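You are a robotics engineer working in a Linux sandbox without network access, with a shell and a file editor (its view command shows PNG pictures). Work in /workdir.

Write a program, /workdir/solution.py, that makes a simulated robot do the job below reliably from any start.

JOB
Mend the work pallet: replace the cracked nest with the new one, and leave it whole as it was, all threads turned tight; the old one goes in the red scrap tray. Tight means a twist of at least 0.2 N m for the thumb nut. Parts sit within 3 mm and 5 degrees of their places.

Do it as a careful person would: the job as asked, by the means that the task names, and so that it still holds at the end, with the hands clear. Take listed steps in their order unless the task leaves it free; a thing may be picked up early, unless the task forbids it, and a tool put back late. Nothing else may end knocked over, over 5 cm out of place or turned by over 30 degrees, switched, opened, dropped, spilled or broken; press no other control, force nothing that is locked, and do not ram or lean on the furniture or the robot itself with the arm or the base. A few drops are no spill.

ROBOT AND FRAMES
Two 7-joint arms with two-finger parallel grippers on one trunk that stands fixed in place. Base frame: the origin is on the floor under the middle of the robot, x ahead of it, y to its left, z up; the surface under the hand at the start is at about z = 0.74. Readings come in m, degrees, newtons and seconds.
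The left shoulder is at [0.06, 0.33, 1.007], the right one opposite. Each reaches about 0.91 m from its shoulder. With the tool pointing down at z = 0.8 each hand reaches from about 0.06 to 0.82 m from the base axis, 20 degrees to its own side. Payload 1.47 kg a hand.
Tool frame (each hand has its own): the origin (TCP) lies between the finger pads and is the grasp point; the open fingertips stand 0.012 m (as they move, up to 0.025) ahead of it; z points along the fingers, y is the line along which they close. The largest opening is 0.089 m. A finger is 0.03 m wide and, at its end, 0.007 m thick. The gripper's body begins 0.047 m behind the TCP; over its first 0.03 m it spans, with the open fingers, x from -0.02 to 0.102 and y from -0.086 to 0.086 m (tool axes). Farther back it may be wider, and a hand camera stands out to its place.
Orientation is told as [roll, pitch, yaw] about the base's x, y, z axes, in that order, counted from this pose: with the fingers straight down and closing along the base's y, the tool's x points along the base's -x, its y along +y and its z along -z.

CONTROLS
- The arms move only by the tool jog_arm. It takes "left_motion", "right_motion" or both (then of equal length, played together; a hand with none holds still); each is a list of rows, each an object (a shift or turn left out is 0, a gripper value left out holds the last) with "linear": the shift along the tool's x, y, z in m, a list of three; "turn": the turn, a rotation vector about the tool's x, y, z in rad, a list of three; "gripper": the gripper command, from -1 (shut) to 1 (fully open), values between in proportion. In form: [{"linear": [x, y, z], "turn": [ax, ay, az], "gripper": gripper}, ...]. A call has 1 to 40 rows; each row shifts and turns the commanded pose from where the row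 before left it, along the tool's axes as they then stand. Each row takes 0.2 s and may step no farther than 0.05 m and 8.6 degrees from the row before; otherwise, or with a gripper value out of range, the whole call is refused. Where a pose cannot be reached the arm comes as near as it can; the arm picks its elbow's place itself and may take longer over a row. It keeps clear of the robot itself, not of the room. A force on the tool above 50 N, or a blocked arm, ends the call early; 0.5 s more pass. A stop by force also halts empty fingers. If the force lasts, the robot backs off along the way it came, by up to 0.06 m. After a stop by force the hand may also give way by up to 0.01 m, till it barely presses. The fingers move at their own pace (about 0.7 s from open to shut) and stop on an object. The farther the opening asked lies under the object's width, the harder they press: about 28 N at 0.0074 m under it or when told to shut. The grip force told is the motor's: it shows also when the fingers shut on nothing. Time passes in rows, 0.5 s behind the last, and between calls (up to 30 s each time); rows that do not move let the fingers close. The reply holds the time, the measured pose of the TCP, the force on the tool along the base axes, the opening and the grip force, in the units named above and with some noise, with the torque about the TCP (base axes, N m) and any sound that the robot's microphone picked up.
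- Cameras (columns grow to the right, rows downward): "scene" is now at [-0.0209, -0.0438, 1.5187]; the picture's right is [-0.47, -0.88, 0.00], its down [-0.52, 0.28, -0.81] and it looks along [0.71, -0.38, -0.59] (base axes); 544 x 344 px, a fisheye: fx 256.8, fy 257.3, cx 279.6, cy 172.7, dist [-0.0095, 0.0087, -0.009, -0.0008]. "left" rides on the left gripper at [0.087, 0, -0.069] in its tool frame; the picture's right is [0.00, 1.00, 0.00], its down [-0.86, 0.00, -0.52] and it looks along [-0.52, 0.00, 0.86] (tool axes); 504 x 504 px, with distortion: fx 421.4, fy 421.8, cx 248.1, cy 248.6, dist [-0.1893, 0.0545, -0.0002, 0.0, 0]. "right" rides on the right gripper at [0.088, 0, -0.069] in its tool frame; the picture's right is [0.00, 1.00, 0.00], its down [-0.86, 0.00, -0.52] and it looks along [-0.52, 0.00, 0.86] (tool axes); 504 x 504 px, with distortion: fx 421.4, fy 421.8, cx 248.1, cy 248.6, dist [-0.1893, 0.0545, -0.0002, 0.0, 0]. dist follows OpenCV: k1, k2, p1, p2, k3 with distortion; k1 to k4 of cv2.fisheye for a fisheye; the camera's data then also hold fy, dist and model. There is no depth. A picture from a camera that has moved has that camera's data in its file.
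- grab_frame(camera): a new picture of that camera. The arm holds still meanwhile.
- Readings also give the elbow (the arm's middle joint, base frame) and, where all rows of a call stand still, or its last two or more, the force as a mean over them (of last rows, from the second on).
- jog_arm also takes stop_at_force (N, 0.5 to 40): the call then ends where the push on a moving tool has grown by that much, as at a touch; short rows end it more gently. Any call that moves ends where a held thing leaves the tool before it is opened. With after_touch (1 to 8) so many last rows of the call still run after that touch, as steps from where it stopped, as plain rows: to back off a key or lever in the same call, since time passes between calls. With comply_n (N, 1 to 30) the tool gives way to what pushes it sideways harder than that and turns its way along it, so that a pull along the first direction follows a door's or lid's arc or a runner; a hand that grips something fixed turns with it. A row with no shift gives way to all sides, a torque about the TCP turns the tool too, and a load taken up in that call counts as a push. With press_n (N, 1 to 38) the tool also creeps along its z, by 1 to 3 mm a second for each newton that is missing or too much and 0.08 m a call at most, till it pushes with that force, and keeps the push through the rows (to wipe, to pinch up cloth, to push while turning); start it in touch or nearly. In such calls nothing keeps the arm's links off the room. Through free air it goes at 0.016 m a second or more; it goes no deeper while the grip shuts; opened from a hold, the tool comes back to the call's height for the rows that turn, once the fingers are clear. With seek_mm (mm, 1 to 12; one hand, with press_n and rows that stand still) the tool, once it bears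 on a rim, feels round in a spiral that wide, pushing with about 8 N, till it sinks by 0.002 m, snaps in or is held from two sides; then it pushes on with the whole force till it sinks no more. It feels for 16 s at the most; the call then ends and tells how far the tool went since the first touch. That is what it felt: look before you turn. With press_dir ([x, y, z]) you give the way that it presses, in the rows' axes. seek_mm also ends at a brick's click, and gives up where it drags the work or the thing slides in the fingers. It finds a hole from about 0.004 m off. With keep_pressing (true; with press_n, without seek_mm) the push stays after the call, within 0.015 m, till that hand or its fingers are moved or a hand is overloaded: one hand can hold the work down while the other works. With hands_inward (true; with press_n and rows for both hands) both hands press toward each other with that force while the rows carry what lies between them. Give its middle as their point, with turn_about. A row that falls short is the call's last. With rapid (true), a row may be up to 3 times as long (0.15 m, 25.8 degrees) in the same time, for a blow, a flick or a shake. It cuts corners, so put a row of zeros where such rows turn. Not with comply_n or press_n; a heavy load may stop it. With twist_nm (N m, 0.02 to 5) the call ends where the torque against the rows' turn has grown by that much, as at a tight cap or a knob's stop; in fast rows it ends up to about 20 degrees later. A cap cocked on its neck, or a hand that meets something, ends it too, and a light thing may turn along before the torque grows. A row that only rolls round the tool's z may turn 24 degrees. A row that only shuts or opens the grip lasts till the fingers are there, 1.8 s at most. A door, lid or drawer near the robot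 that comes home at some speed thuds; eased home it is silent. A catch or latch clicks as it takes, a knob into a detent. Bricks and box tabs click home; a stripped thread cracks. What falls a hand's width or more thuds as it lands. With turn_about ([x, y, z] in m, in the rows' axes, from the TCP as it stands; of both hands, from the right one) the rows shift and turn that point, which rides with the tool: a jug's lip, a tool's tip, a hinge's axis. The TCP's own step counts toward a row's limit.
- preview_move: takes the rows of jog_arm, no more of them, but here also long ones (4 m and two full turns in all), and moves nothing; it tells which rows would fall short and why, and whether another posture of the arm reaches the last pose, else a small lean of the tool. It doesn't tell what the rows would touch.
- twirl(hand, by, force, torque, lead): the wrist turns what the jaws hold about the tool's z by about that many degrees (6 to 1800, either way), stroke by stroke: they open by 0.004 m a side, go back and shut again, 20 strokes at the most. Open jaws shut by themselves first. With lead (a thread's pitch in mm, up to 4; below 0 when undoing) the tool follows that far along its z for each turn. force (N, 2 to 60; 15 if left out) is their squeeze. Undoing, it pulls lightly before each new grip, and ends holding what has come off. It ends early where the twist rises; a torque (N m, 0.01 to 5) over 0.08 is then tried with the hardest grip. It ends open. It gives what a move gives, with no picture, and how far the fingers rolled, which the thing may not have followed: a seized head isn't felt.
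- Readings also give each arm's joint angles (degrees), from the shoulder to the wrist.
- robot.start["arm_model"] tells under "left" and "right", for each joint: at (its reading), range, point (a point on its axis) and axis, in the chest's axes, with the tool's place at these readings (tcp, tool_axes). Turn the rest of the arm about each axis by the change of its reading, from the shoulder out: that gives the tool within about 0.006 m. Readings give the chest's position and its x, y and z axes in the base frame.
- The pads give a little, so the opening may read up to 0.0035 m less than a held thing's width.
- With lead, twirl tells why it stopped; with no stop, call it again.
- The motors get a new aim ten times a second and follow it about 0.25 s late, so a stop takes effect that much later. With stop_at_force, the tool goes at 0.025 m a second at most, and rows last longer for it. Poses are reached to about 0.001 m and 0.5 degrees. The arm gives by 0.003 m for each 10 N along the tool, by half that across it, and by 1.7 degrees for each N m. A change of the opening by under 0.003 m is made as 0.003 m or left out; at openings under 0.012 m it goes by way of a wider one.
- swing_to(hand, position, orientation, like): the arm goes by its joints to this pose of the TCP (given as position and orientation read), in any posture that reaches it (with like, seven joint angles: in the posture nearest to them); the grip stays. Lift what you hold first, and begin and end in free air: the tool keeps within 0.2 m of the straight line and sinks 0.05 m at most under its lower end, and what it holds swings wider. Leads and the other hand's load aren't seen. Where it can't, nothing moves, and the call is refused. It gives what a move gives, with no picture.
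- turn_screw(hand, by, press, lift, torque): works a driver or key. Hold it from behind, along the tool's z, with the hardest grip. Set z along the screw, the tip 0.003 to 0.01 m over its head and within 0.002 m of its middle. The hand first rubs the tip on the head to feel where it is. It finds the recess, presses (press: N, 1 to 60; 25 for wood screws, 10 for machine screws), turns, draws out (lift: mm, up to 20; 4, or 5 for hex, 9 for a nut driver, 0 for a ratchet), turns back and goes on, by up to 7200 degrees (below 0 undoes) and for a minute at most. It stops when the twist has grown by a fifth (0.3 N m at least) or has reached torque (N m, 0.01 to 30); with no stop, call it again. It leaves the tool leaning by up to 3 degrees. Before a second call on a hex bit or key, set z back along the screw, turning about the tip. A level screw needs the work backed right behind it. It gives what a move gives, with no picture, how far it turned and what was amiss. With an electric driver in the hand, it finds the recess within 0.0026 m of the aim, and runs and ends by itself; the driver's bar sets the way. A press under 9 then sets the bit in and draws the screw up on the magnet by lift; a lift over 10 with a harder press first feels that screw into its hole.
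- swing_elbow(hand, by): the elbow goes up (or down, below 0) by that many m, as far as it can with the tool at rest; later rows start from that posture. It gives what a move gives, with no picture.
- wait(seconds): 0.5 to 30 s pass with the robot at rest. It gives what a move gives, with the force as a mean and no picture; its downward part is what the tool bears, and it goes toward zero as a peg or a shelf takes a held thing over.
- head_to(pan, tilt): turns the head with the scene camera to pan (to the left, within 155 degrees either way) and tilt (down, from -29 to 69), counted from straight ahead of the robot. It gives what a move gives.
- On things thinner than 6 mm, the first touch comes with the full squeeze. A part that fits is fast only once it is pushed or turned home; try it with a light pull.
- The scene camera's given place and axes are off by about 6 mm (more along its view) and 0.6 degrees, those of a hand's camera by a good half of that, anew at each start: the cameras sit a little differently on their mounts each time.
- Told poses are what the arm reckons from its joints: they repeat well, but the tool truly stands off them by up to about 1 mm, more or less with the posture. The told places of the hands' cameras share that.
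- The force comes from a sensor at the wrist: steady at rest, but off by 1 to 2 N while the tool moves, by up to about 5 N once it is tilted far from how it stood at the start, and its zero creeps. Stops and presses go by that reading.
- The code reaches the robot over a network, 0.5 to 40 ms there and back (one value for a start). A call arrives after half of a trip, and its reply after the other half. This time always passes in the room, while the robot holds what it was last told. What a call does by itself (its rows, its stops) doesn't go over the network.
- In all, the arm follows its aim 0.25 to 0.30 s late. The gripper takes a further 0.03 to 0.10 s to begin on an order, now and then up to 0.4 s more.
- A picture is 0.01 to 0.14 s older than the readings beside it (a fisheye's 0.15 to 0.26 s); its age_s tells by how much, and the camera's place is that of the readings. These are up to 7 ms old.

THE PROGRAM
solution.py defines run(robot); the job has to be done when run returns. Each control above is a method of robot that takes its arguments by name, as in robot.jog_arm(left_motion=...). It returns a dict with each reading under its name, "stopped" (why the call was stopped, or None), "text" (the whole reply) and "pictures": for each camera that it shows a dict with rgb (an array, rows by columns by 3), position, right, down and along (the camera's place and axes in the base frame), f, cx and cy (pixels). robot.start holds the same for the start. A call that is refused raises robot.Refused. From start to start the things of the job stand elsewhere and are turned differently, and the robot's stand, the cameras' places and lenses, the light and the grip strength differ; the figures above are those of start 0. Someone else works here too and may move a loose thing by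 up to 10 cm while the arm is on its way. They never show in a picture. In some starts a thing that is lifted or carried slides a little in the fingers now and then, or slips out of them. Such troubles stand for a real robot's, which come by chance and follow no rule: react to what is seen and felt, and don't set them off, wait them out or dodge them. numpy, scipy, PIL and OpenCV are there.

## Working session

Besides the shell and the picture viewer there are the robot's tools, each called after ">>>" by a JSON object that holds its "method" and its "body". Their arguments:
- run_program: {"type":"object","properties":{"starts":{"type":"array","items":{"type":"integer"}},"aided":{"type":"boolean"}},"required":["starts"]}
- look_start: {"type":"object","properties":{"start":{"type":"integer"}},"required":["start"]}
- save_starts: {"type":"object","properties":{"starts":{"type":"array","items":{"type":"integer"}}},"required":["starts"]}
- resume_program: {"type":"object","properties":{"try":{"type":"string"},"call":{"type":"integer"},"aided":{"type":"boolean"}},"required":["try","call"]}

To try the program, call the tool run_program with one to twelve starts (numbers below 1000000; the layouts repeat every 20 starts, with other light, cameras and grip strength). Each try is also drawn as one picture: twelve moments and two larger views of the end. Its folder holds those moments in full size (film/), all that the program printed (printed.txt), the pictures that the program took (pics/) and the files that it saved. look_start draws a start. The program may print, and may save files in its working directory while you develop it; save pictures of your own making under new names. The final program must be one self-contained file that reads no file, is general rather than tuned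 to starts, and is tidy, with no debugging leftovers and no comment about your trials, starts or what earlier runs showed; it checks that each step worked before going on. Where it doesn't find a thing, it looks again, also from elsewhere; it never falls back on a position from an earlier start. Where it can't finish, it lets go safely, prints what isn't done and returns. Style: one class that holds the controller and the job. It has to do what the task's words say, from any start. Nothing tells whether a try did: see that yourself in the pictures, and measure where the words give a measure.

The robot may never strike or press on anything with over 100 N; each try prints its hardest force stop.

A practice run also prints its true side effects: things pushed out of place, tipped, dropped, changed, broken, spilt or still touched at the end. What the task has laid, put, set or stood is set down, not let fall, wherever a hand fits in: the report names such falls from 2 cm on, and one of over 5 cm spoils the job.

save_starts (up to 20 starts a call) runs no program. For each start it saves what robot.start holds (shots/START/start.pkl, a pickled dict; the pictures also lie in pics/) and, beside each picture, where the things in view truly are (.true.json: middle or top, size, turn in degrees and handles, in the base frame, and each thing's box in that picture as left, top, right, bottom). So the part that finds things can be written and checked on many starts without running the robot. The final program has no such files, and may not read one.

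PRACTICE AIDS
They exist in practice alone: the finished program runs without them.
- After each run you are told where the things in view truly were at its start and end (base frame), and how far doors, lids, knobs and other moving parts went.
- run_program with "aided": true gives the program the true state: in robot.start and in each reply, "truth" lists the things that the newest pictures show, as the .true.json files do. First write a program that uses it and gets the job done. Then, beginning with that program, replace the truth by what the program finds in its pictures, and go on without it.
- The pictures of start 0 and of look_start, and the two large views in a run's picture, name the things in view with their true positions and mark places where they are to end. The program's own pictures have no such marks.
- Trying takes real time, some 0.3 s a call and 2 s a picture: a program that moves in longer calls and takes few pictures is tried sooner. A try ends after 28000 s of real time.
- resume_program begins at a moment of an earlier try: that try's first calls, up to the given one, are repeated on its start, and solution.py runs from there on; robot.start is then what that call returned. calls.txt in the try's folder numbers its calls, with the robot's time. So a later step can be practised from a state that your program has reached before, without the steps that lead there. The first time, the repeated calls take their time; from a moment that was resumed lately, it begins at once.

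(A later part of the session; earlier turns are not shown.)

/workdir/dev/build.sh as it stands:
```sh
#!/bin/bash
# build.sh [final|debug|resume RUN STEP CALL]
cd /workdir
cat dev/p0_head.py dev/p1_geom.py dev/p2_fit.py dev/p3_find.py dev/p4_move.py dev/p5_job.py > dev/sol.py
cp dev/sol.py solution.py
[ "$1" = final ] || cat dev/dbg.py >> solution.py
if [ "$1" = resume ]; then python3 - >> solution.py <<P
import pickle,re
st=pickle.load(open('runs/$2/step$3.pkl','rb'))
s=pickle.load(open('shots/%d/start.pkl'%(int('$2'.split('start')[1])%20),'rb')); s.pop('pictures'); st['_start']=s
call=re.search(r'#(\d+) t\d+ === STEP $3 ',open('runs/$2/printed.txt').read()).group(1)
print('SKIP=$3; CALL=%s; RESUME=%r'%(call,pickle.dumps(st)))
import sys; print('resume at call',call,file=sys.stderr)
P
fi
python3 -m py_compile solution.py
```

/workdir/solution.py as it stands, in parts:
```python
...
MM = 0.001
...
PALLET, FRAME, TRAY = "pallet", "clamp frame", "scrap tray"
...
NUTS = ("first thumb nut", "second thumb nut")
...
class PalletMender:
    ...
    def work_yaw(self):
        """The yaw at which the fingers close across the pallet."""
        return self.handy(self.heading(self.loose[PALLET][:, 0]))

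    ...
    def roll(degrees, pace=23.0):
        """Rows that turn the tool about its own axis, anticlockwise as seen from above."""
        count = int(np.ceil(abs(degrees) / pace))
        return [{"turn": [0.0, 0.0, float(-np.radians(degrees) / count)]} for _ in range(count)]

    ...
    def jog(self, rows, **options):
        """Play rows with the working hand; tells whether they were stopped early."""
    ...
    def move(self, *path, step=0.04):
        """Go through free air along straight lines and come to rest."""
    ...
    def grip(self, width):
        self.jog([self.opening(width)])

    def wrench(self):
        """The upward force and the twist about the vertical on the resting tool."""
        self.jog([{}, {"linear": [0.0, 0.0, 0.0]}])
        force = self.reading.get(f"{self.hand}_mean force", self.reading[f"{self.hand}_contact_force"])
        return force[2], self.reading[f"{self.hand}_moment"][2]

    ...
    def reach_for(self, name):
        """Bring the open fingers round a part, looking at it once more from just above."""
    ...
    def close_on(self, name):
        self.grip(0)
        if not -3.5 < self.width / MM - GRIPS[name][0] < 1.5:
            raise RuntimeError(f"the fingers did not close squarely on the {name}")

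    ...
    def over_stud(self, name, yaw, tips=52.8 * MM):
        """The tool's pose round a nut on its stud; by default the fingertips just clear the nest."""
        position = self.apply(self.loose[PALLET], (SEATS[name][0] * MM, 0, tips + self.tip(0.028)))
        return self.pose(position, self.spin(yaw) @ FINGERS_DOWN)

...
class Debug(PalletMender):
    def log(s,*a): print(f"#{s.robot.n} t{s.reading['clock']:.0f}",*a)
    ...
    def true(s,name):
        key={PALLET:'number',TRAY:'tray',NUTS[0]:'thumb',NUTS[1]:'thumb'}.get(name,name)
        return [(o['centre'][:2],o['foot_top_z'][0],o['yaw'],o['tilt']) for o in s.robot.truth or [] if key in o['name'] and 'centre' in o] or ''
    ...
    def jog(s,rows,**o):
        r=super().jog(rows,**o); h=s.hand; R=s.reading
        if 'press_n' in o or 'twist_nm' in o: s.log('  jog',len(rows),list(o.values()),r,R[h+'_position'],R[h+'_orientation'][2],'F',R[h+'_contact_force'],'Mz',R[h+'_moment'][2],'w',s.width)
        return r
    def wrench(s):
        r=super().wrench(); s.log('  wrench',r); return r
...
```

```bash
cd /workdir; sed -n '12,200p' runs/013_start13/printed.txt | cut -c1-200 | head -n 120
```

```text
#153 t300 spot cracked nest True [0.99] [511.0, -179.2, 744.4][0.0, 0.0, 77.7] [([0.511, -0.18], 0.744, -102.0, 0)]
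#153 t300 === STEP 5 put_on ('new nest',) cpu 2.4
#158 t309 spot new nest True [0.48, 0.96, 0.96, 0.96, 0.37] [434.8, 224.7, 740.5][0.0, 0.0, 109.6] [([0.434, 0.225], 0.74, 109.0, 0)]
#160 t310 spot new nest True [0.98] [435.0, 224.8, 740.5][0.0, 0.0, 109.6] [([0.434, 0.225], 0.74, 109.0, 0)]
#165 t315 took new nest [0.88, 0.78] [-0.4, -0.5, 35.8][179.7, -0.2, 180.0] bias [0.3, -0.0, -0.5][0.0, 0.0, 0.0] w 0.0319
#167 t318 held new nest [0.84] [-0.4, -0.5, 35.3][179.7, 0.3, -180.0] [([0.414, 0.026], 0.794, 78.0, 0)]
#167 t318 spot pallet True [0.89] [417.0, 27.7, 740.5][0.0, 0.0, 78.1] [([0.416, 0.028], 0.74, -102.0, 0)]
#170 t322   touch [-0.1 -0.1  3. ]
#173 t324 spot pallet True [0.85] [416.7, 27.4, 740.5][0.0, 0.0, 78.1] [([0.416, 0.028], 0.74, -102.0, 0)]
#173 t324 home new nest True [0.94] [-0.5, -0.2, 1.3][0.2, -0.3, 0.3] [([0.416, 0.028], 0.76, 78.0, 0)]
#173 t324 === STEP 6 put_on ('clamp frame',) cpu 3.1
#176 t327 spot clamp frame True [0.92] [356.3, -148.5, 740.5][0.0, 0.0, 78.6] [([0.356, -0.148], 0.74, -102.0, 0)]
#181 t332 took clamp frame [0.52, 0.9] [-0.4, -0.4, 23.8][179.9, 0.1, -179.9] bias [0.2, 0.0, -1.0][0.0, 0.0, 0.0] w 0.0521
#183 t334 held clamp frame [0.97] [-0.5, -0.4, 24.0][179.9, 0.3, -180.0] [([0.416, 0.027], 0.799, -102.0, 0)]
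#183 t334 spot pallet True [0.98] [417.0, 27.6, 740.5][0.0, 0.0, 78.1] [([0.416, 0.028], 0.74, -102.0, 0)]
#186 t340   touch [ 0.  -0.5  1.6]
#189 t342 spot pallet True [0.86] [416.5, 27.8, 740.5][0.0, 0.0, 78.1] [([0.416, 0.028], 0.74, -102.0, 0)]
#189 t342 home clamp frame True [0.99] [-0.8, -0.6, 0.2][0.3, -0.1, 0.1] [([0.416, 0.027], 0.765, -102.0, 0)]
#189 t342 === STEP 7 screw_on ('first thumb nut',) cpu 3.6
#192 t345 spot first thumb nut True [0.98] [308.6, 138.6, 740.5][0.0, 0.0, 67.6] [([0.299, 0.067], 0.74, -72.0, 0), ([0.308, 0.139], 0.74, -72.0, 0)]
#197 t349 took first thumb nut [0.96, 0.98] [-1.1, -0.5, 36.9][179.5, 0.0, -169.5] bias [0.5, 0.1, -0.5][0.0, 0.0, 0.0] w 0.0281
#199 t352 held first thumb nut [0.94] [-1.5, -0.5, 37.0][179.6, 0.5, -169.5] [([0.299, 0.067], 0.74, -72.0, 0), ([0.404, -0.027], 0.798, -73.0, 0)]
#199 t352 spot pallet True [0.92] [417.0, 28.5, 740.5][0.0, 0.0, 78.1] [([0.416, 0.028], 0.74, -102.0, 0)]
#202 t356   touch [ 0.2 -0.   1.5]
#205 t358 spot pallet True [0.95] [416.8, 28.3, 740.5][0.0, 0.0, 78.2] [([0.416, 0.027], 0.74, -102.0, 0)]
#205 t358 home first thumb nut True [0.94] [-0.3, -0.2, -0.1][0.0, 0.0, -0.0] [([0.299, 0.067], 0.74, -72.0, 0), ([0.405, -0.025], 0.781, -72.0, 0)]
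#208 t360 spot pallet True [0.94] [416.7, 27.9, 740.5][0.0, 0.0, 78.3] [([0.416, 0.027], 0.74, -102.0, 0)]
#208 t360 spot first thumb nut True [0.94] [-54.4, -0.2, 41.4][0.0, 0.0, -0.0] [([0.299, 0.067], 0.74, -72.0, 0), ([0.405, -0.025], 0.781, -72.0, 0)]
#212 t367   jog 13 [4, 0.15] False [0.406, -0.0252, 0.8181] -40.3 F [-1.7, 1.8, 4.1] Mz 0.01 w 0.0281
#224 t423 spot pallet True [0.92] [418.4, 27.9, 740.5][0.0, 0.0, 77.4] [([0.417, 0.028], 0.74, -103.0, 0)]
#224 t423 spot first thumb nut True [0.92] [-54.7, -0.1, 36.8][0.0, 0.0, -0.0] [([0.299, 0.067], 0.74, -72.0, 0), ([0.405, -0.025], 0.776, -74.0, 0)]
#228 t434   jog 26 [0.11] False [0.406, -0.0246, 0.8175] -39.9 F [-0.1, 0.5, -0.3] Mz -0.03 w 0.0281
#230 t444   jog 26 [0.11] False [0.4062, -0.0241, 0.8169] -39.7 F [0.1, 0.2, -0.8] Mz 0.08 w 0.0281
  #232 jog_arm stopped in row 2 (left hand): the torque grew by the amount asked; the commanded pose is now the measured one {}
#232 t449   jog 26 [0.11] True [0.4065, -0.0244, 0.8175] 136.7 F [-0.7, 0.0, -0.6] Mz -0.06 w 0.0277
#235 t452 spot pallet True [0.92] [418.5, 28.8, 740.5][0.0, 0.0, 77.5] [([0.418, 0.028], 0.74, -103.0, 0)]
#235 t452 spot first thumb nut True [0.91] [-54.4, -0.1, 35.3][0.0, 0.0, -0.0] [([0.299, 0.067], 0.74, -72.0, 0), ([0.406, -0.025], 0.775, -84.0, 0)]
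#239 t457   wrench (-0.49, -0.02)
#240 t458   wrench (-0.51, -0.02)
#241 t459   wrench (-0.48, -0.01)
#243 t460   jog 2 [7, True] False [0.4067, -0.024, 0.8172] 95.6 F [-3.6, 3.7, 9.2] Mz -0.02 w 0.0281
#244 t461   jog 1 [7, True] False [0.4068, -0.0244, 0.8172] 93.4 F [-2.8, 2.6, 7.1] Mz 0.13 w 0.0281
#245 t462   jog 1 [7, True] False [0.407, -0.0247, 0.817] 91.1 F [-2.7, 2.3, 7.0] Mz 0.09 w 0.0281
#246 t463   jog 1 [7, True] False [0.4069, -0.025, 0.8168] 88.5 F [-2.2, 1.2, 6.8] Mz 0.11 w 0.0277
#247 t463   jog 1 [7, True] False [0.407, -0.0255, 0.8165] 85.7 F [-3.2, 1.3, 6.8] Mz 0.08 w 0.0277
#248 t464   jog 1 [7, True] False [0.4069, -0.0257, 0.8164] 83.3 F [-1.7, -0.1, 6.2] Mz 0.03 w 0.0274
#249 t465   jog 1 [7, True] False [0.4068, -0.0256, 0.8162] 81.2 F [-1.3, -0.6, 5.6] Mz 0.13 w 0.0274
#250 t466   jog 1 [7, True] False [0.4067, -0.0255, 0.8161] 78.7 F [-1.7, -0.8, 5.5] Mz 0.19 w 0.027
#251 t466   jog 1 [7, True] False [0.4068, -0.0256, 0.816] 75.9 F [-2.8, -0.2, 7.1] Mz 0.23 w 0.0274
#252 t467   jog 1 [7, True] False [0.4067, -0.0257, 0.816] 73.4 F [-2.1, -0.9, 5.6] Mz 0.2 w 0.0274
#253 t468   jog 1 [7, True] False [0.4066, -0.0256, 0.816] 71.3 F [-2.8, 0.0, 8.0] Mz 0.22 w 0.0274
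#254 t468   jog 1 [7, True] False [0.407, -0.0258, 0.8159] 68.8 F [-1.1, -0.9, 5.3] Mz 0.26 w 0.0274
#255 t469   jog 1 [7, True] False [0.4078, -0.0251, 0.8157] 66.1 F [-1.8, 0.6, 7.6] Mz 0.21 w 0.0274
#256 t470   jog 1 [7, True] False [0.4079, -0.0251, 0.8156] 63.8 F [-0.7, 0.2, 5.6] Mz 0.27 w 0.0274
#257 t471   jog 1 [7, True] False [0.4083, -0.0256, 0.8154] 61.2 F [-0.7, 1.0, 7.5] Mz 0.26 w 0.0274
#258 t472   jog 1 [7, True] False [0.4083, -0.0253, 0.8153] 58.7 F [1.2, -0.2, 4.5] Mz 0.27 w 0.0277
#262 t475 spot pallet True [0.88] [426.7, 27.2, 740.5][0.0, 0.0, 71.4] [([0.426, 0.027], 0.74, -109.0, 0)]
#262 t475 spot first thumb nut True [0.92] [-54.6, -0.1, 35.6][0.0, 0.0, -0.0] [([0.299, 0.067], 0.74, -72.0, 0), ([0.408, -0.025], 0.775, -102.0, 0)]
#266 t479   wrench (-0.74, -0.01)
#267 t480   wrench (-0.72, -0.01)
#268 t481   wrench (-0.7, -0.01)
#270 t482   jog 2 [7, True] False [0.4096, -0.0241, 0.817] 79.4 F [-3.3, 3.4, 9.0] Mz 0.0 w 0.0281
#271 t483   jog 1 [7, True] False [0.4095, -0.0244, 0.8168] 77.3 F [-3.3, 2.7, 7.6] Mz 0.18 w 0.0281
#272 t484   jog 1 [7, True] False [0.4094, -0.0247, 0.8167] 74.8 F [-1.9, 1.4, 6.6] Mz 0.15 w 0.0281
#273 t485   jog 1 [7, True] False [0.4093, -0.0249, 0.8166] 72.2 F [-1.8, 1.5, 6.5] Mz 0.14 w 0.0277
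#274 t485   jog 1 [7, True] False [0.4092, -0.0251, 0.8164] 69.9 F [-2.0, 0.6, 6.2] Mz 0.11 w 0.0277
#275 t486   jog 1 [7, True] False [0.4091, -0.0252, 0.8162] 67.0 F [-2.3, 1.0, 6.1] Mz 0.04 w 0.0274
#276 t487   jog 1 [7, True] False [0.4091, -0.0252, 0.816] 64.9 F [-2.2, 1.0, 6.0] Mz 0.09 w 0.0274
#277 t488   jog 1 [7, True] False [0.409, -0.0254, 0.8158] 62.5 F [-1.9, 0.8, 5.9] Mz 0.19 w 0.0274
#278 t488   jog 1 [7, True] False [0.4093, -0.0249, 0.8157] 60.4 F [-2.0, 1.0, 6.4] Mz 0.23 w 0.0274
#279 t489   jog 1 [7, True] False [0.4101, -0.0246, 0.8153] 57.8 F [-0.9, 0.4, 6.3] Mz 0.35 w 0.0274
The first thumb nut is tight at 0.30 N m.
#280 t490 === STEP 8 screw_on ('second thumb nut',) cpu 4.6
#283 t492 spot second thumb nut True [0.94] [300.3, 66.9, 740.5][0.0, 0.0, 68.6] [([0.299, 0.067], 0.74, -72.0, 0), ([0.41, -0.024], 0.775, -105.0, 0)]
#288 t497 took second thumb nut [0.93, 0.96] [0.0, -0.4, 36.7][179.8, -0.1, -177.4] bias [0.5, 0.0, -0.5][0.0, 0.0, 0.0] w 0.0277
#290 t499 held second thumb nut [0.98] [-0.3, -0.4, 36.9][179.8, 0.1, -177.4] [([0.443, 0.077], 0.807, -72.0, 0), ([0.41, -0.024], 0.775, -105.0, 0)]
#290 t499 spot pallet True [0.85] [430.0, 26.2, 740.5][0.0, 0.0, 68.9] [([0.429, 0.026], 0.74, -111.0, 0)]
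#292 t500 held second thumb nut [0.98] [-0.3, -0.4, 36.9][179.8, 0.1, -177.4] [([0.448, 0.075], 0.807, -74.0, 0), ([0.41, -0.024], 0.775, -105.0, 0)]
#292 t500 spot pallet True [0.84] [430.1, 26.4, 740.5][0.0, 0.0, 69.0] [([0.429, 0.026], 0.74, -111.0, 0)]
#294 t504   touch [0.3 0.4 1.3]
#297 t506 spot pallet True [0.99] [430.1, 25.9, 740.5][0.0, 0.0, 69.2] [([0.429, 0.026], 0.74, -111.0, 0)]
#297 t506 home second thumb nut True [0.96] [0.1, -0.1, -0.2][0.0, 0.0, -0.0] [([0.449, 0.076], 0.781, -73.0, 0), ([0.41, -0.025], 0.775, -105.0, 0)]
#300 t508 spot pallet True [0.96] [430.2, 26.1, 740.5][0.0, 0.0, 69.1] [([0.429, 0.026], 0.74, -111.0, 0)]
#300 t508 spot second thumb nut True [0.96] [54.1, -0.1, 41.4][0.0, 0.0, -0.0] [([0.449, 0.076], 0.781, -73.0, 0), ([0.41, -0.025], 0.775, -105.0, 0)]
#304 t516   jog 13 [4, 0.15] False [0.4499, 0.0768, 0.8178] -40.2 F [-1.6, 0.9, 2.6] Mz 0.02 w 0.0281
#316 t569 spot pallet True [0.89] [429.9, 26.1, 740.5][0.0, 0.0, 68.8] [([0.429, 0.025], 0.74, -111.0, 0)]
#316 t569 spot second thumb nut True [0.97] [54.1, -0.1, 36.3][0.0, 0.0, -0.0] [([0.449, 0.076], 0.776, -75.0, 0), ([0.409, -0.025], 0.775, -105.0, 0)]
#320 t582   jog 26 [0.11] False [0.4492, 0.0768, 0.8172] -39.8 F [0.6, -0.2, -0.2] Mz -0.03 w 0.0277
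#322 t593   jog 26 [0.11] False [0.449, 0.0767, 0.818] -39.8 F [-0.9, 2.4, 3.7] Mz 0.04 w 0.0277
  #324 jog_arm stopped in row 3 (left hand): the torque grew by the amount asked; the commanded pose is now the measured one {}
#324 t598   jog 26 [0.11] True [0.4491, 0.0764, 0.8176] 132.8 F [0.1, -0.1, -0.4] Mz -0.05 w 0.0274
#327 t601 spot pallet True [0.89] [429.9, 25.8, 740.5][0.0, 0.0, 68.8] [([0.429, 0.026], 0.74, -111.0, 0)]
#327 t601 spot second thumb nut True [0.96] [54.2, -0.1, 35.2][0.0, 0.0, -0.0] [([0.449, 0.076], 0.775, -89.0, 0), ([0.41, -0.024], 0.775, -105.0, 0)]
#331 t606   wrench (-0.19, -0.02)
#332 t607   wrench (-0.18, -0.02)
#333 t608   wrench (-0.2, -0.02)
#335 t610   jog 2 [7, True] False [0.4492, 0.0765, 0.8165] 86.8 F [-4.2, 3.2, 11.2] Mz -0.04 w 0.0281
#336 t610   jog 1 [7, True] False [0.4493, 0.0761, 0.8164] 84.6 F [-2.6, 1.5, 6.3] Mz 0.11 w 0.0277
#337 t611   jog 1 [7, True] False [0.4493, 0.0754, 0.8164] 82.2 F [-2.6, 1.5, 6.1] Mz 0.08 w 0.0277
#338 t612   jog 1 [7, True] False [0.4492, 0.0753, 0.8161] 79.1 F [-1.9, 0.3, 5.7] Mz -0.04 w 0.0274
#339 t612   jog 1 [7, True] False [0.4491, 0.0752, 0.8159] 77.1 F [-3.2, 0.8, 7.7] Mz 0.12 w 0.0274
#340 t613   jog 1 [7, True] False [0.4493, 0.0752, 0.8157] 74.6 F [-2.0, 0.2, 5.8] Mz 0.23 w 0.027
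#341 t614   jog 1 [7, True] False [0.4496, 0.0753, 0.8157] 72.2 F [-2.7, 0.7, 7.7] Mz 0.21 w 0.0274
#342 t615   jog 1 [7, True] False [0.4499, 0.0755, 0.8157] 70.0 F [-1.5, -0.1, 5.6] Mz 0.21 w 0.0274
#343 t615   jog 1 [7, True] False [0.4499, 0.0756, 0.8156] 67.1 F [-0.7, 0.3, 6.7] Mz 0.25 w 0.0274
#344 t616   jog 1 [7, True] False [0.4499, 0.0757, 0.8155] 64.9 F [-0.7, 0.3, 7.2] Mz 0.3 w 0.0274
The second thumb nut is tight at 0.30 N m.
#345 t617 === STEP 9 inspect () cpu 5.6
#347 t620 spot pallet True [0.97] [430.5, 26.7, 740.5][0.0, 0.0, 67.9] [([0.43, 0.026], 0.74, -112.0, 0)]
#347 t620 home new nest True [0.96] [0.3, 0.1, 0.6][-0.8, -0.1, 0.2] [([0.43, 0.026], 0.76, 68.0, 0)]
#347 t620 spot pallet True [0.97] [430.5, 26.7, 740.5][0.0, 0.0, 67.9] [([0.43, 0.026], 0.74, -112.0, 0)]
#347 t620 home clamp frame True [0.97] [-0.3, -0.4, 0.2][-1.0, -0.2, 0.2] [([0.43, 0.026], 0.765, -112.0, 0)]
#347 t620 spot pallet True [0.97] [430.5, 26.7, 740.5][0.0, 0.0, 67.9] [([0.43, 0.026], 0.74, -112.0, 0)]
#347 t620 home first thumb nut True [0.97] [-0.2, 0.0, -0.1][0.0, 0.0, -0.0] [([0.45, 0.076], 0.775, -98.0, 0), ([0.409, -0.024], 0.775, -106.0, 0)]
#347 t620 spot pallet True [0.97] [430.5, 26.7, 740.5][0.0, 0.0, 67.9] [([0.43, 0.026], 0.74, -112.0, 0)]
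#347 t620 home second thumb nut True [0.95] [0.2, 0.0, -0.1][0.0, 0.0, 0.0] [([0.45, 0.076], 0.775, -98.0, 0), ([0.409, -0.024], 0.775, -106.0, 0)]
The pallet is mended.
```

View /workdir/runs/013_start13/film.png

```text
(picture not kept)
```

```bash
cd /workdir && tail -n 8 runs/013_start13/calls.txt | cut -c1-150; dev/build.sh resume 013_start13 9; cat >> solution.py <<'P'
def inspect(s):
    for name,lead in ((NUTS[0],-10),(NUTS[1],-3)):
        s.reach_for(name)
        s.move(s.over_stud(name, s.work_yaw()+lead, 49*MM))
        s.wrench(); s.close_on(name); s.log('grip force',s.reading['left_finger_force'])
        s.jog([{}]*2,press_n=10,keep_pressing=True)
        for k in range(20):
            s.jog(s.roll(1.5),press_n=10,keep_pressing=True); s.log('     ',[t[2] for t in s.true(name)],s.true(PALLET))
        s.log('and tight again')
        for k in range(30):
            s.jog(s.roll(-1.5),press_n=10,keep_pressing=True); s.log('     ',[t[2] for t in s.true(name)],s.true(PALLET))
        s.grip(0.039)
Debug.inspect=inspect
P
```

```text
344 616.1 s jog_arm
345 617.0 s jog_arm
346 620.2 s jog_arm
347 620.2 s grab_frame
348 621.4 s jog_arm
349 622.3 s jog_arm
350 623.2 s jog_arm
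351 626.3 s jog_armresume at call 345
```

>>> {"method": "resume_program", "body": {"try": "013_start13", "call": 345, "aided": true}}

```text
start 13: the program ran to its end; ended at 715 s after 124 calls; force stops 0; side effects: none; picture: runs/014_start13/film.png
truly, at the start (base frame, m): number four pallet middle [0.414, 0.028, 0.763], turned -102.0 degrees; new nest middle [0.434, 0.225, 0.755], turned 109.0 degrees; clamp frame middle [0.414, 0.028, 0.77], turned -102.0 degrees; thumb nut middle [0.425, 0.08, 0.787], turned -102.0 degrees; thumb nut middle [0.402, -0.025, 0.787], turned -102.0 degrees; cracked nest middle [0.414, 0.028, 0.775], turned -102.0 degrees; red scrap tray top [0.51, -0.18, 0.744], turned -90.0 degrees; red scrap tray middle [0.51, -0.18, 0.755], turned -90.0 degrees; pallet leaflet middle [0.721, 0.114, 0.873], turned -101.0 degrees
truly, at the end (base frame, m): number four pallet middle [0.433, 0.024, 0.763], turned -113.0 degrees; new nest middle [0.433, 0.024, 0.775], turned 68.0 degrees; clamp frame middle [0.433, 0.024, 0.77], turned -113.0 degrees; thumb nut middle [0.454, 0.074, 0.787], turned -102.0 degrees; thumb nut middle [0.412, -0.026, 0.787], turned -109.0 degrees; cracked nest middle [0.511, -0.18, 0.759], turned -102.0 degrees; red scrap tray top [0.51, -0.18, 0.744], turned -90.0 degrees; red scrap tray middle [0.51, -0.18, 0.755], turned -90.0 degrees
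, 0.3, 8.8] Mz 0.25 w 0.0274
#450 t698       [-93.0, -108.0] [([0.432, 0.024], 0.74, -112.0, 0)]
#451 t699   jog 1 [10, True] False [0.4532, 0.0746, 0.8127] 69.6 F [-3.7, 1.5, 12.0] Mz 0.21 w 0.0274
#451 t699       [-94.0, -108.0] [([0.432, 0.024], 0.74, -112.0, 0)]
#452 t700   jog 1 [10, True] False [0.4532, 0.0747, 0.8127] 68.5 F [-2.2, 0.1, 9.4] Mz 0.19 w 0.0274
#452 t700       [-95.0, -108.0] [([0.432, 0.024], 0.74, -112.0, 0)]
#453 t700   jog 1 [10, True] False [0.4534, 0.0747, 0.8127] 67.0 F [-2.8, 0.7, 9.5] Mz 0.23 w 0.0274
#453 t700       [-96.0, -109.0] [([0.432, 0.024], 0.74, -112.0, 0)]
#454 t701   jog 1 [10, True] False [0.4536, 0.0746, 0.8128] 65.4 F [-2.0, 0.4, 11.0] Mz 0.28 w 0.0274
#454 t701       [-97.0, -109.0] [([0.433, 0.024], 0.74, -113.0, 0)]
#455 t702   jog 1 [10, True] False [0.4536, 0.0747, 0.8127] 63.8 F [-0.1, -0.2, 8.1] Mz 0.33 w 0.0274
#455 t702       [-99.0, -109.0] [([0.433, 0.024], 0.74, -113.0, 0)]
#456 t702   jog 1 [10, True] False [0.4537, 0.0747, 0.8127] 62.3 F [-0.9, 0.5, 10.5] Mz 0.36 w 0.0274
#456 t702       [-100.0, -109.0] [([0.433, 0.024], 0.74, -113.0, 0)]
#457 t703   jog 1 [10, True] False [0.4537, 0.0746, 0.8125] 61.0 F [-1.5, 0.6, 11.3] Mz 0.32 w 0.0274
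#457 t703       [-100.0, -109.0] [([0.433, 0.024], 0.74, -113.0, 0)]
#458 t704   jog 1 [10, True] False [0.4536, 0.0747, 0.8123] 59.5 F [0.1, -0.1, 8.0] Mz 0.32 w 0.0277
#458 t704       [-101.0, -109.0] [([0.433, 0.024], 0.74, -113.0, 0)]
#459 t705   jog 1 [10, True] False [0.4539, 0.0745, 0.8117] 58.0 F [-1.2, 0.4, 10.5] Mz 0.27 w 0.0277
#459 t705       [-101.0, -109.0] [([0.433, 0.024], 0.74, -113.0, 0)]
#460 t705   jog 1 [10, True] False [0.454, 0.0745, 0.8115] 56.3 F [-0.6, -0.4, 8.8] Mz 0.28 w 0.0277
#460 t705       [-101.0, -109.0] [([0.433, 0.024], 0.74, -113.0, 0)]
#461 t706   jog 1 [10, True] False [0.454, 0.0744, 0.8113] 54.6 F [-0.8, 0.5, 10.6] Mz 0.17 w 0.0277
#461 t706       [-101.0, -109.0] [([0.433, 0.024], 0.74, -113.0, 0)]
#462 t707   jog 1 [10, True] False [0.4541, 0.0747, 0.8114] 53.4 F [0.1, -0.2, 8.2] Mz 0.22 w 0.0281
#462 t707       [-101.0, -109.0] [([0.433, 0.024], 0.74, -113.0, 0)]
#463 t708   jog 1 [10, True] False [0.4541, 0.0748, 0.8111] 51.7 F [-0.9, 0.9, 10.5] Mz 0.16 w 0.0281
#463 t708       [-102.0, -109.0] [([0.433, 0.024], 0.74, -113.0, 0)]
#464 t708   jog 1 [10, True] False [0.4541, 0.0746, 0.8109] 50.3 F [0.0, 0.3, 8.9] Mz 0.15 w 0.0281
#464 t708       [-102.0, -109.0] [([0.433, 0.024], 0.74, -113.0, 0)]
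The pallet is mended.
```

```bash
cd /workdir; python3 - <<'P'
import re
L=open('runs/014_start13/printed.txt').read().split('\n')
out=''
for l in L:
    if 'jog 1 ' in l: out+='\n'+re.sub(r'.*False \[[^,]*,[^,]*, ','',l)
    elif re.match(r'#\d+ t\d+ {5}',l): out+=' '+re.sub(r'#\d+ t\d+ +','',l)
    else: out+='\n'+l[:150]
print(out)
P
```

```text
#345 t617 === STEP 9 inspect () cpu 0.5
#348 t620 spot pallet True [0.93] [431.1, 27.4, 740.5][0.0, 0.0, 67.9] [([0.43, 0.026], 0.74, -112.0, 0)]
#348 t620 spot first thumb nut True [0.94] [-54.8, -0.1, 35.6][0.0, 0.0, -0.0] [([0.45, 0.076], 0.775, -98.0, 0), ([0.409, -0.024], 0.775, -106.0, 0)]
#352 t624   wrench (-0.4, -0.02)
#353 t625 grip force 27.3
#354 t626   jog 2 [10, True] False [0.4104, -0.0224, 0.8131] 57.9 F [-4.0, 5.0, 12.8] Mz -0.02 w 0.0274
0.813] 59.0 F [-2.3, 3.2, 9.8] Mz -0.22 w 0.0274 [-98.0, -106.0] [([0.43, 0.026], 0.74, -112.0, 0)]
0.8129] 60.1 F [-1.2, 1.9, 8.7] Mz -0.24 w 0.0274 [-98.0, -105.0] [([0.43, 0.026], 0.74, -112.0, 0)]
0.8129] 61.6 F [-1.2, 2.3, 8.7] Mz -0.26 w 0.0274 [-98.0, -104.0] [([0.43, 0.026], 0.74, -112.0, 0)]
0.8128] 63.2 F [-2.2, 3.0, 11.0] Mz -0.26 w 0.0274 [-98.0, -103.0] [([0.43, 0.026], 0.74, -112.0, 0)]
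0.8127] 64.9 F [-1.5, 2.4, 9.4] Mz -0.27 w 0.0274 [-98.0, -102.0] [([0.43, 0.026], 0.74, -112.0, 0)]
0.8127] 66.2 F [-2.4, 3.2, 11.5] Mz -0.22 w 0.0274 [-97.0, -101.0] [([0.43, 0.026], 0.74, -112.0, 0)]
0.8127] 67.5 F [-1.3, 1.5, 8.5] Mz -0.19 w 0.0274 [-97.0, -99.0] [([0.43, 0.026], 0.74, -112.0, 0)]
0.8126] 69.3 F [-2.3, 2.9, 12.0] Mz -0.17 w 0.0274 [-97.0, -98.0] [([0.43, 0.026], 0.74, -112.0, 0)]
0.8126] 70.8 F [-1.6, 2.2, 9.6] Mz -0.15 w 0.0274 [-97.0, -96.0] [([0.43, 0.026], 0.74, -112.0, 0)]
0.8126] 72.1 F [-2.4, 2.8, 10.9] Mz -0.14 w 0.0274 [-97.0, -95.0] [([0.43, 0.025], 0.74, -112.0, 0)]
0.8126] 73.9 F [-1.0, 1.7, 8.8] Mz -0.13 w 0.0274 [-97.0, -93.0] [([0.43, 0.025], 0.74, -112.0, 0)]
0.8126] 75.3 F [-1.8, 2.7, 10.9] Mz -0.1 w 0.0274 [-97.0, -92.0] [([0.43, 0.025], 0.74, -112.0, 0)]
0.8125] 76.8 F [-1.0, 2.2, 8.9] Mz -0.1 w 0.0274 [-97.0, -90.0] [([0.43, 0.025], 0.74, -112.0, 0)]
0.8125] 78.6 F [-1.8, 2.5, 10.6] Mz -0.08 w 0.0274 [-97.0, -88.0] [([0.43, 0.025], 0.74, -112.0, 0)]
0.8125] 80.1 F [-1.2, 1.6, 8.9] Mz -0.09 w 0.0274 [-97.0, -87.0] [([0.43, 0.025], 0.74, -112.0, 0)]
0.8125] 81.6 F [-2.0, 2.6, 11.3] Mz -0.09 w 0.0274 [-97.0, -85.0] [([0.43, 0.025], 0.74, -112.0, 0)]
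0.8125] 83.0 F [-1.6, 1.8, 9.2] Mz -0.08 w 0.0274 [-97.0, -84.0] [([0.43, 0.025], 0.74, -112.0, 0)]
0.8125] 84.4 F [-1.9, 2.6, 11.1] Mz -0.06 w 0.0274 [-97.0, -83.0] [([0.43, 0.025], 0.74, -112.0, 0)]
0.8125] 86.1 F [-1.5, 2.2, 9.0] Mz -0.08 w 0.0274 [-97.0, -81.0] [([0.43, 0.025], 0.74, -112.0, 0)]
0.8123] 87.8 F [-2.6, 3.0, 11.2] Mz -0.06 w 0.0274 [-97.0, -79.0] [([0.43, 0.025], 0.74, -112.0, 0)]
#374 t640 and tight again
0.8123] 86.2 F [-1.4, 1.9, 9.2] Mz 0.04 w 0.0274 [-97.0, -81.0] [([0.43, 0.025], 0.74, -112.0, 0)]
0.8123] 84.7 F [-2.2, 2.7, 10.9] Mz 0.06 w 0.0274 [-97.0, -82.0] [([0.43, 0.025], 0.74, -112.0, 0)]
0.8123] 83.5 F [-1.4, 1.6, 8.9] Mz 0.05 w 0.0274 [-97.0, -83.0] [([0.43, 0.025], 0.74, -112.0, 0)]
0.8122] 81.8 F [-2.6, 2.3, 10.1] Mz 0.06 w 0.0274 [-97.0, -85.0] [([0.43, 0.025], 0.74, -112.0, 0)]
0.8122] 80.3 F [-2.6, 2.9, 11.3] Mz 0.06 w 0.0274 [-97.0, -86.0] [([0.43, 0.025], 0.74, -112.0, 0)]
0.8122] 78.9 F [-1.3, 1.6, 8.8] Mz 0.08 w 0.0274 [-97.0, -87.0] [([0.43, 0.025], 0.74, -112.0, 0)]
0.8121] 77.5 F [-2.0, 2.4, 10.4] Mz 0.07 w 0.0274 [-97.0, -89.0] [([0.43, 0.025], 0.74, -112.0, 0)]
0.8121] 76.2 F [-1.6, 1.8, 8.6] Mz 0.06 w 0.0274 [-97.0, -90.0] [([0.43, 0.025], 0.74, -112.0, 0)]
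0.8121] 74.6 F [-2.5, 2.7, 10.7] Mz 0.09 w 0.0274 [-97.0, -91.0] [([0.43, 0.025], 0.74, -112.0, 0)]
0.812] 73.0 F [-2.0, 1.4, 8.5] Mz 0.11 w 0.0274 [-97.0, -93.0] [([0.43, 0.025], 0.74, -112.0, 0)]
0.8119] 71.5 F [-2.3, 2.0, 10.6] Mz 0.16 w 0.027 [-97.0, -94.0] [([0.43, 0.025], 0.74, -112.0, 0)]
0.8119] 70.3 F [-2.0, 1.8, 8.9] Mz 0.15 w 0.027 [-97.0, -95.0] [([0.43, 0.025], 0.74, -112.0, 0)]
0.8119] 68.5 F [-2.4, 2.2, 10.8] Mz 0.16 w 0.027 [-97.0, -97.0] [([0.43, 0.025], 0.74, -112.0, 0)]
0.8118] 67.2 F [-1.2, 2.0, 8.3] Mz 0.2 w 0.027 [-97.0, -98.0] [([0.43, 0.025], 0.74, -112.0, 0)]
0.8116] 65.6 F [-1.8, 0.4, 9.7] Mz 0.21 w 0.0274 [-97.0, -99.0] [([0.43, 0.025], 0.74, -112.0, 0)]
0.8115] 64.2 F [-1.6, 0.0, 9.4] Mz 0.24 w 0.0274 [-97.0, -100.0] [([0.43, 0.025], 0.74, -112.0, 0)]
0.8114] 62.8 F [-3.0, 2.4, 11.5] Mz 0.2 w 0.0274 [-97.0, -101.0] [([0.43, 0.025], 0.74, -112.0, 0)]
0.8114] 61.2 F [-1.3, -0.2, 8.4] Mz 0.25 w 0.0274 [-97.0, -102.0] [([0.43, 0.025], 0.74, -112.0, 0)]
0.8114] 60.0 F [-1.4, 0.4, 9.9] Mz 0.3 w 0.0274 [-97.0, -103.0] [([0.43, 0.025], 0.74, -112.0, 0)]
0.8113] 58.3 F [-1.6, 0.5, 10.0] Mz 0.32 w 0.0274 [-97.0, -104.0] [([0.43, 0.025], 0.74, -112.0, 0)]
0.8113] 56.9 F [-2.3, 0.8, 10.1] Mz 0.3 w 0.0274 [-97.0, -106.0] [([0.431, 0.025], 0.74, -112.0, 0)]
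0.8112] 55.3 F [-2.7, 2.1, 11.5] Mz 0.33 w 0.0274 [-97.0, -107.0] [([0.431, 0.025], 0.74, -112.0, 0)]
0.8112] 53.7 F [-1.3, 2.2, 9.0] Mz 0.22 w 0.0277 [-98.0, -107.0] [([0.431, 0.025], 0.74, -112.0, 0)]
0.811] 52.2 F [-2.6, 2.2, 11.2] Mz 0.28 w 0.0277 [-98.0, -108.0] [([0.431, 0.025], 0.74, -112.0, 0)]
0.8108] 50.6 F [-1.8, 0.6, 8.6] Mz 0.17 w 0.0277 [-98.0, -108.0] [([0.431, 0.025], 0.74, -112.0, 0)]
0.8107] 49.2 F [-1.5, 0.9, 9.0] Mz 0.21 w 0.0277 [-98.0, -108.0] [([0.431, 0.025], 0.74, -112.0, 0)]
0.8101] 47.6 F [-1.9, 0.8, 10.1] Mz 0.25 w 0.0277 [-98.0, -108.0] [([0.431, 0.025], 0.74, -112.0, 0)]
0.8099] 46.2 F [-1.5, 0.3, 9.8] Mz 0.22 w 0.0281 [-98.0, -108.0] [([0.431, 0.025], 0.74, -112.0, 0)]
0.8097] 44.7 F [-0.6, 0.4, 9.6] Mz 0.19 w 0.0281 [-98.0, -108.0] [([0.431, 0.025], 0.74, -112.0, 0)]
0.8096] 43.2 F [-0.6, 0.3, 9.6] Mz 0.13 w 0.0281 [-98.0, -109.0] [([0.431, 0.025], 0.74, -112.0, 0)]
#408 t666 spot pallet True [0.87] [431.6, 25.2, 740.5][0.0, 0.0, 67.8] [([0.431, 0.025], 0.74, -112.0, 0)]
#408 t666 spot second thumb nut True [0.95] [54.3, -0.1, 35.0][0.0, 0.0, -0.0] [([0.451, 0.075], 0.775, -98.0, 0), ([0.411, -0.025], 0.775, -109.0, 0)
#412 t670   wrench (-0.35, 0.0)
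#413 t671 grip force 28.1
#414 t672   jog 2 [10, True] False [0.4524, 0.0754, 0.8144] 64.6 F [-4.9, 3.7, 12.7] Mz 0.0 w 0.0274
0.8142] 65.9 F [-4.9, 3.5, 12.3] Mz -0.11 w 0.0274 [-98.0, -109.0] [([0.431, 0.025], 0.74, -112.0, 0)]
0.814] 67.3 F [-4.7, 3.1, 10.7] Mz -0.2 w 0.027 [-98.0, -109.0] [([0.431, 0.025], 0.74, -112.0, 0)]
0.8137] 68.9 F [-3.6, 2.3, 8.4] Mz -0.3 w 0.0274 [-97.0, -109.0] [([0.432, 0.025], 0.74, -112.0, 0)]
0.8137] 69.9 F [-4.3, 3.3, 10.9] Mz -0.23 w 0.0274 [-97.0, -109.0] [([0.432, 0.025], 0.74, -112.0, 0)]
0.8136] 71.8 F [-2.9, 2.0, 8.2] Mz -0.21 w 0.0274 [-95.0, -108.0] [([0.432, 0.024], 0.74, -112.0, 0)]
0.8136] 73.2 F [-4.2, 3.3, 11.0] Mz -0.23 w 0.0274 [-94.0, -108.0] [([0.432, 0.024], 0.74, -112.0, 0)]
0.8136] 74.6 F [-3.3, 3.2, 8.4] Mz -0.24 w 0.0274 [-92.0, -108.0] [([0.432, 0.024], 0.74, -112.0, 0)]
0.8136] 76.1 F [-3.6, 1.9, 10.1] Mz -0.19 w 0.0274 [-91.0, -108.0] [([0.432, 0.024], 0.74, -112.0, 0)]
0.8136] 77.6 F [-3.8, 1.4, 10.4] Mz -0.13 w 0.0274 [-89.0, -108.0] [([0.432, 0.024], 0.74, -112.0, 0)]
0.8136] 79.2 F [-4.2, 1.5, 10.3] Mz -0.14 w 0.0274 [-88.0, -108.0] [([0.432, 0.024], 0.74, -112.0, 0)]
0.8136] 80.9 F [-4.1, 1.5, 10.5] Mz -0.12 w 0.0274 [-86.0, -108.0] [([0.432, 0.024], 0.74, -112.0, 0)]
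0.8136] 82.3 F [-2.9, 0.4, 8.2] Mz -0.14 w 0.0274 [-85.0, -108.0] [([0.432, 0.024], 0.74, -112.0, 0)]
0.8136] 84.0 F [-2.0, 1.1, 9.7] Mz -0.11 w 0.0274 [-83.0, -108.0] [([0.432, 0.024], 0.74, -112.0, 0)]
0.8136] 85.4 F [-2.3, 1.3, 9.9] Mz -0.1 w 0.0274 [-82.0, -108.0] [([0.432, 0.024], 0.74, -112.0, 0)]
0.8136] 86.8 F [-1.5, 1.2, 9.4] Mz -0.07 w 0.0274 [-80.0, -108.0] [([0.432, 0.024], 0.74, -112.0, 0)]
0.8136] 88.6 F [-1.6, 1.3, 9.6] Mz -0.07 w 0.0274 [-78.0, -108.0] [([0.432, 0.024], 0.74, -112.0, 0)]
0.8136] 90.0 F [-3.8, 1.3, 9.9] Mz -0.06 w 0.0274 [-77.0, -108.0] [([0.432, 0.024], 0.74, -112.0, 0)]
0.8136] 91.6 F [-1.7, 0.9, 9.3] Mz -0.07 w 0.0274 [-75.0, -108.0] [([0.432, 0.024], 0.74, -112.0, 0)]
0.8136] 93.0 F [-1.7, 0.3, 9.6] Mz -0.05 w 0.0274 [-74.0, -108.0] [([0.432, 0.024], 0.74, -112.0, 0)]
0.8135] 94.5 F [-2.0, 1.3, 9.7] Mz -0.05 w 0.0274 [-72.0, -108.0] [([0.432, 0.024], 0.74, -112.0, 0)]
#434 t687 and tight again
0.8135] 93.6 F [-2.1, 0.8, 9.6] Mz 0.03 w 0.0274 [-73.0, -108.0] [([0.432, 0.024], 0.74, -112.0, 0)]
0.8134] 91.9 F [-1.6, 0.3, 9.3] Mz 0.04 w 0.0274 [-75.0, -108.0] [([0.432, 0.024], 0.74, -112.0, 0)]
0.8134] 90.4 F [-2.9, 1.4, 11.9] Mz 0.04 w 0.0274 [-76.0, -108.0] [([0.432, 0.024], 0.74, -112.0, 0)]
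0.8134] 88.9 F [-1.9, 0.6, 8.9] Mz 0.03 w 0.0274 [-78.0, -108.0] [([0.432, 0.024], 0.74, -112.0, 0)]
0.8134] 87.5 F [-1.9, 0.9, 9.1] Mz 0.05 w 0.0274 [-79.0, -108.0] [([0.432, 0.024], 0.74, -112.0, 0)]
0.8134] 86.1 F [-1.8, 1.0, 9.6] Mz 0.06 w 0.0274 [-80.0, -108.0] [([0.432, 0.024], 0.74, -112.0, 0)]
0.8133] 84.4 F [-2.6, 1.6, 11.7] Mz 0.1 w 0.0274 [-82.0, -108.0] [([0.432, 0.024], 0.74, -112.0, 0)]
0.8133] 82.9 F [-1.7, 0.6, 9.5] Mz 0.08 w 0.0274 [-83.0, -108.0] [([0.432, 0.024], 0.74, -112.0, 0)]
0.8132] 81.6 F [-2.1, 0.6, 9.5] Mz 0.07 w 0.0274 [-84.0, -108.0] [([0.432, 0.024], 0.74, -112.0, 0)]
0.8132] 80.2 F [-1.7, 0.4, 8.9] Mz 0.07 w 0.0274 [-85.0, -108.0] [([0.432, 0.024], 0.74, -112.0, 0)]
0.8131] 78.5 F [-1.8, 0.5, 8.9] Mz 0.12 w 0.0274 [-87.0, -108.0] [([0.432, 0.024], 0.74, -112.0, 0)]
0.8131] 77.2 F [-2.9, 1.1, 11.3] Mz 0.14 w 0.027 [-88.0, -108.0] [([0.432, 0.024], 0.74, -112.0, 0)]
0.813] 75.6 F [-2.1, 0.7, 8.9] Mz 0.12 w 0.027 [-89.0, -108.0] [([0.432, 0.024], 0.74, -112.0, 0)]
0.813] 74.4 F [-2.7, 1.2, 11.6] Mz 0.17 w 0.027 [-90.0, -108.0] [([0.432, 0.024], 0.74, -112.0, 0)]
0.8129] 72.7 F [-2.3, 0.5, 9.5] Mz 0.22 w 0.0274 [-92.0, -108.0] [([0.432, 0.024], 0.74, -112.0, 0)]
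0.8129] 71.2 F [-1.4, 0.3, 8.8] Mz 0.25 w 0.0274 [-93.0, -108.0] [([0.432, 0.024], 0.74, -112.0, 0)]
0.8127] 69.6 F [-3.7, 1.5, 12.0] Mz 0.21 w 0.0274 [-94.0, -108.0] [([0.432, 0.024], 0.74, -112.0, 0)]
0.8127] 68.5 F [-2.2, 0.1, 9.4] Mz 0.19 w 0.0274 [-95.0, -108.0] [([0.432, 0.024], 0.74, -112.0, 0)]
0.8127] 67.0 F [-2.8, 0.7, 9.5] Mz 0.23 w 0.0274 [-96.0, -109.0] [([0.432, 0.024], 0.74, -112.0, 0)]
0.8128] 65.4 F [-2.0, 0.4, 11.0] Mz 0.28 w 0.0274 [-97.0, -109.0] [([0.433, 0.024], 0.74, -113.0, 0)]
0.8127] 63.8 F [-0.1, -0.2, 8.1] Mz 0.33 w 0.0274 [-99.0, -109.0] [([0.433, 0.024], 0.74, -113.0, 0)]
0.8127] 62.3 F [-0.9, 0.5, 10.5] Mz 0.36 w 0.0274 [-100.0, -109.0] [([0.433, 0.024], 0.74, -113.0, 0)]
0.8125] 61.0 F [-1.5, 0.6, 11.3] Mz 0.32 w 0.0274 [-100.0, -109.0] [([0.433, 0.024], 0.74, -113.0, 0)]
0.8123] 59.5 F [0.1, -0.1, 8.0] Mz 0.32 w 0.0277 [-101.0, -109.0] [([0.433, 0.024], 0.74, -113.0, 0)]
0.8117] 58.0 F [-1.2, 0.4, 10.5] Mz 0.27 w 0.0277 [-101.0, -109.0] [([0.433, 0.024], 0.74, -113.0, 0)]
0.8115] 56.3 F [-0.6, -0.4, 8.8] Mz 0.28 w 0.0277 [-101.0, -109.0] [([0.433, 0.024], 0.74, -113.0, 0)]
0.8113] 54.6 F [-0.8, 0.5, 10.6] Mz 0.17 w 0.0277 [-101.0, -109.0] [([0.433, 0.024], 0.74, -113.0, 0)]
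0.8114] 53.4 F [0.1, -0.2, 8.2] Mz 0.22 w 0.0281 [-101.0, -109.0] [([0.433, 0.024], 0.74, -113.0, 0)]
0.8111] 51.7 F [-0.9, 0.9, 10.5] Mz 0.16 w 0.0281 [-102.0, -109.0] [([0.433, 0.024], 0.74, -113.0, 0)]
0.8109] 50.3 F [0.0, 0.3, 8.9] Mz 0.15 w 0.0281 [-102.0, -109.0] [([0.433, 0.024], 0.74, -113.0, 0)]
The pallet is mended.
```

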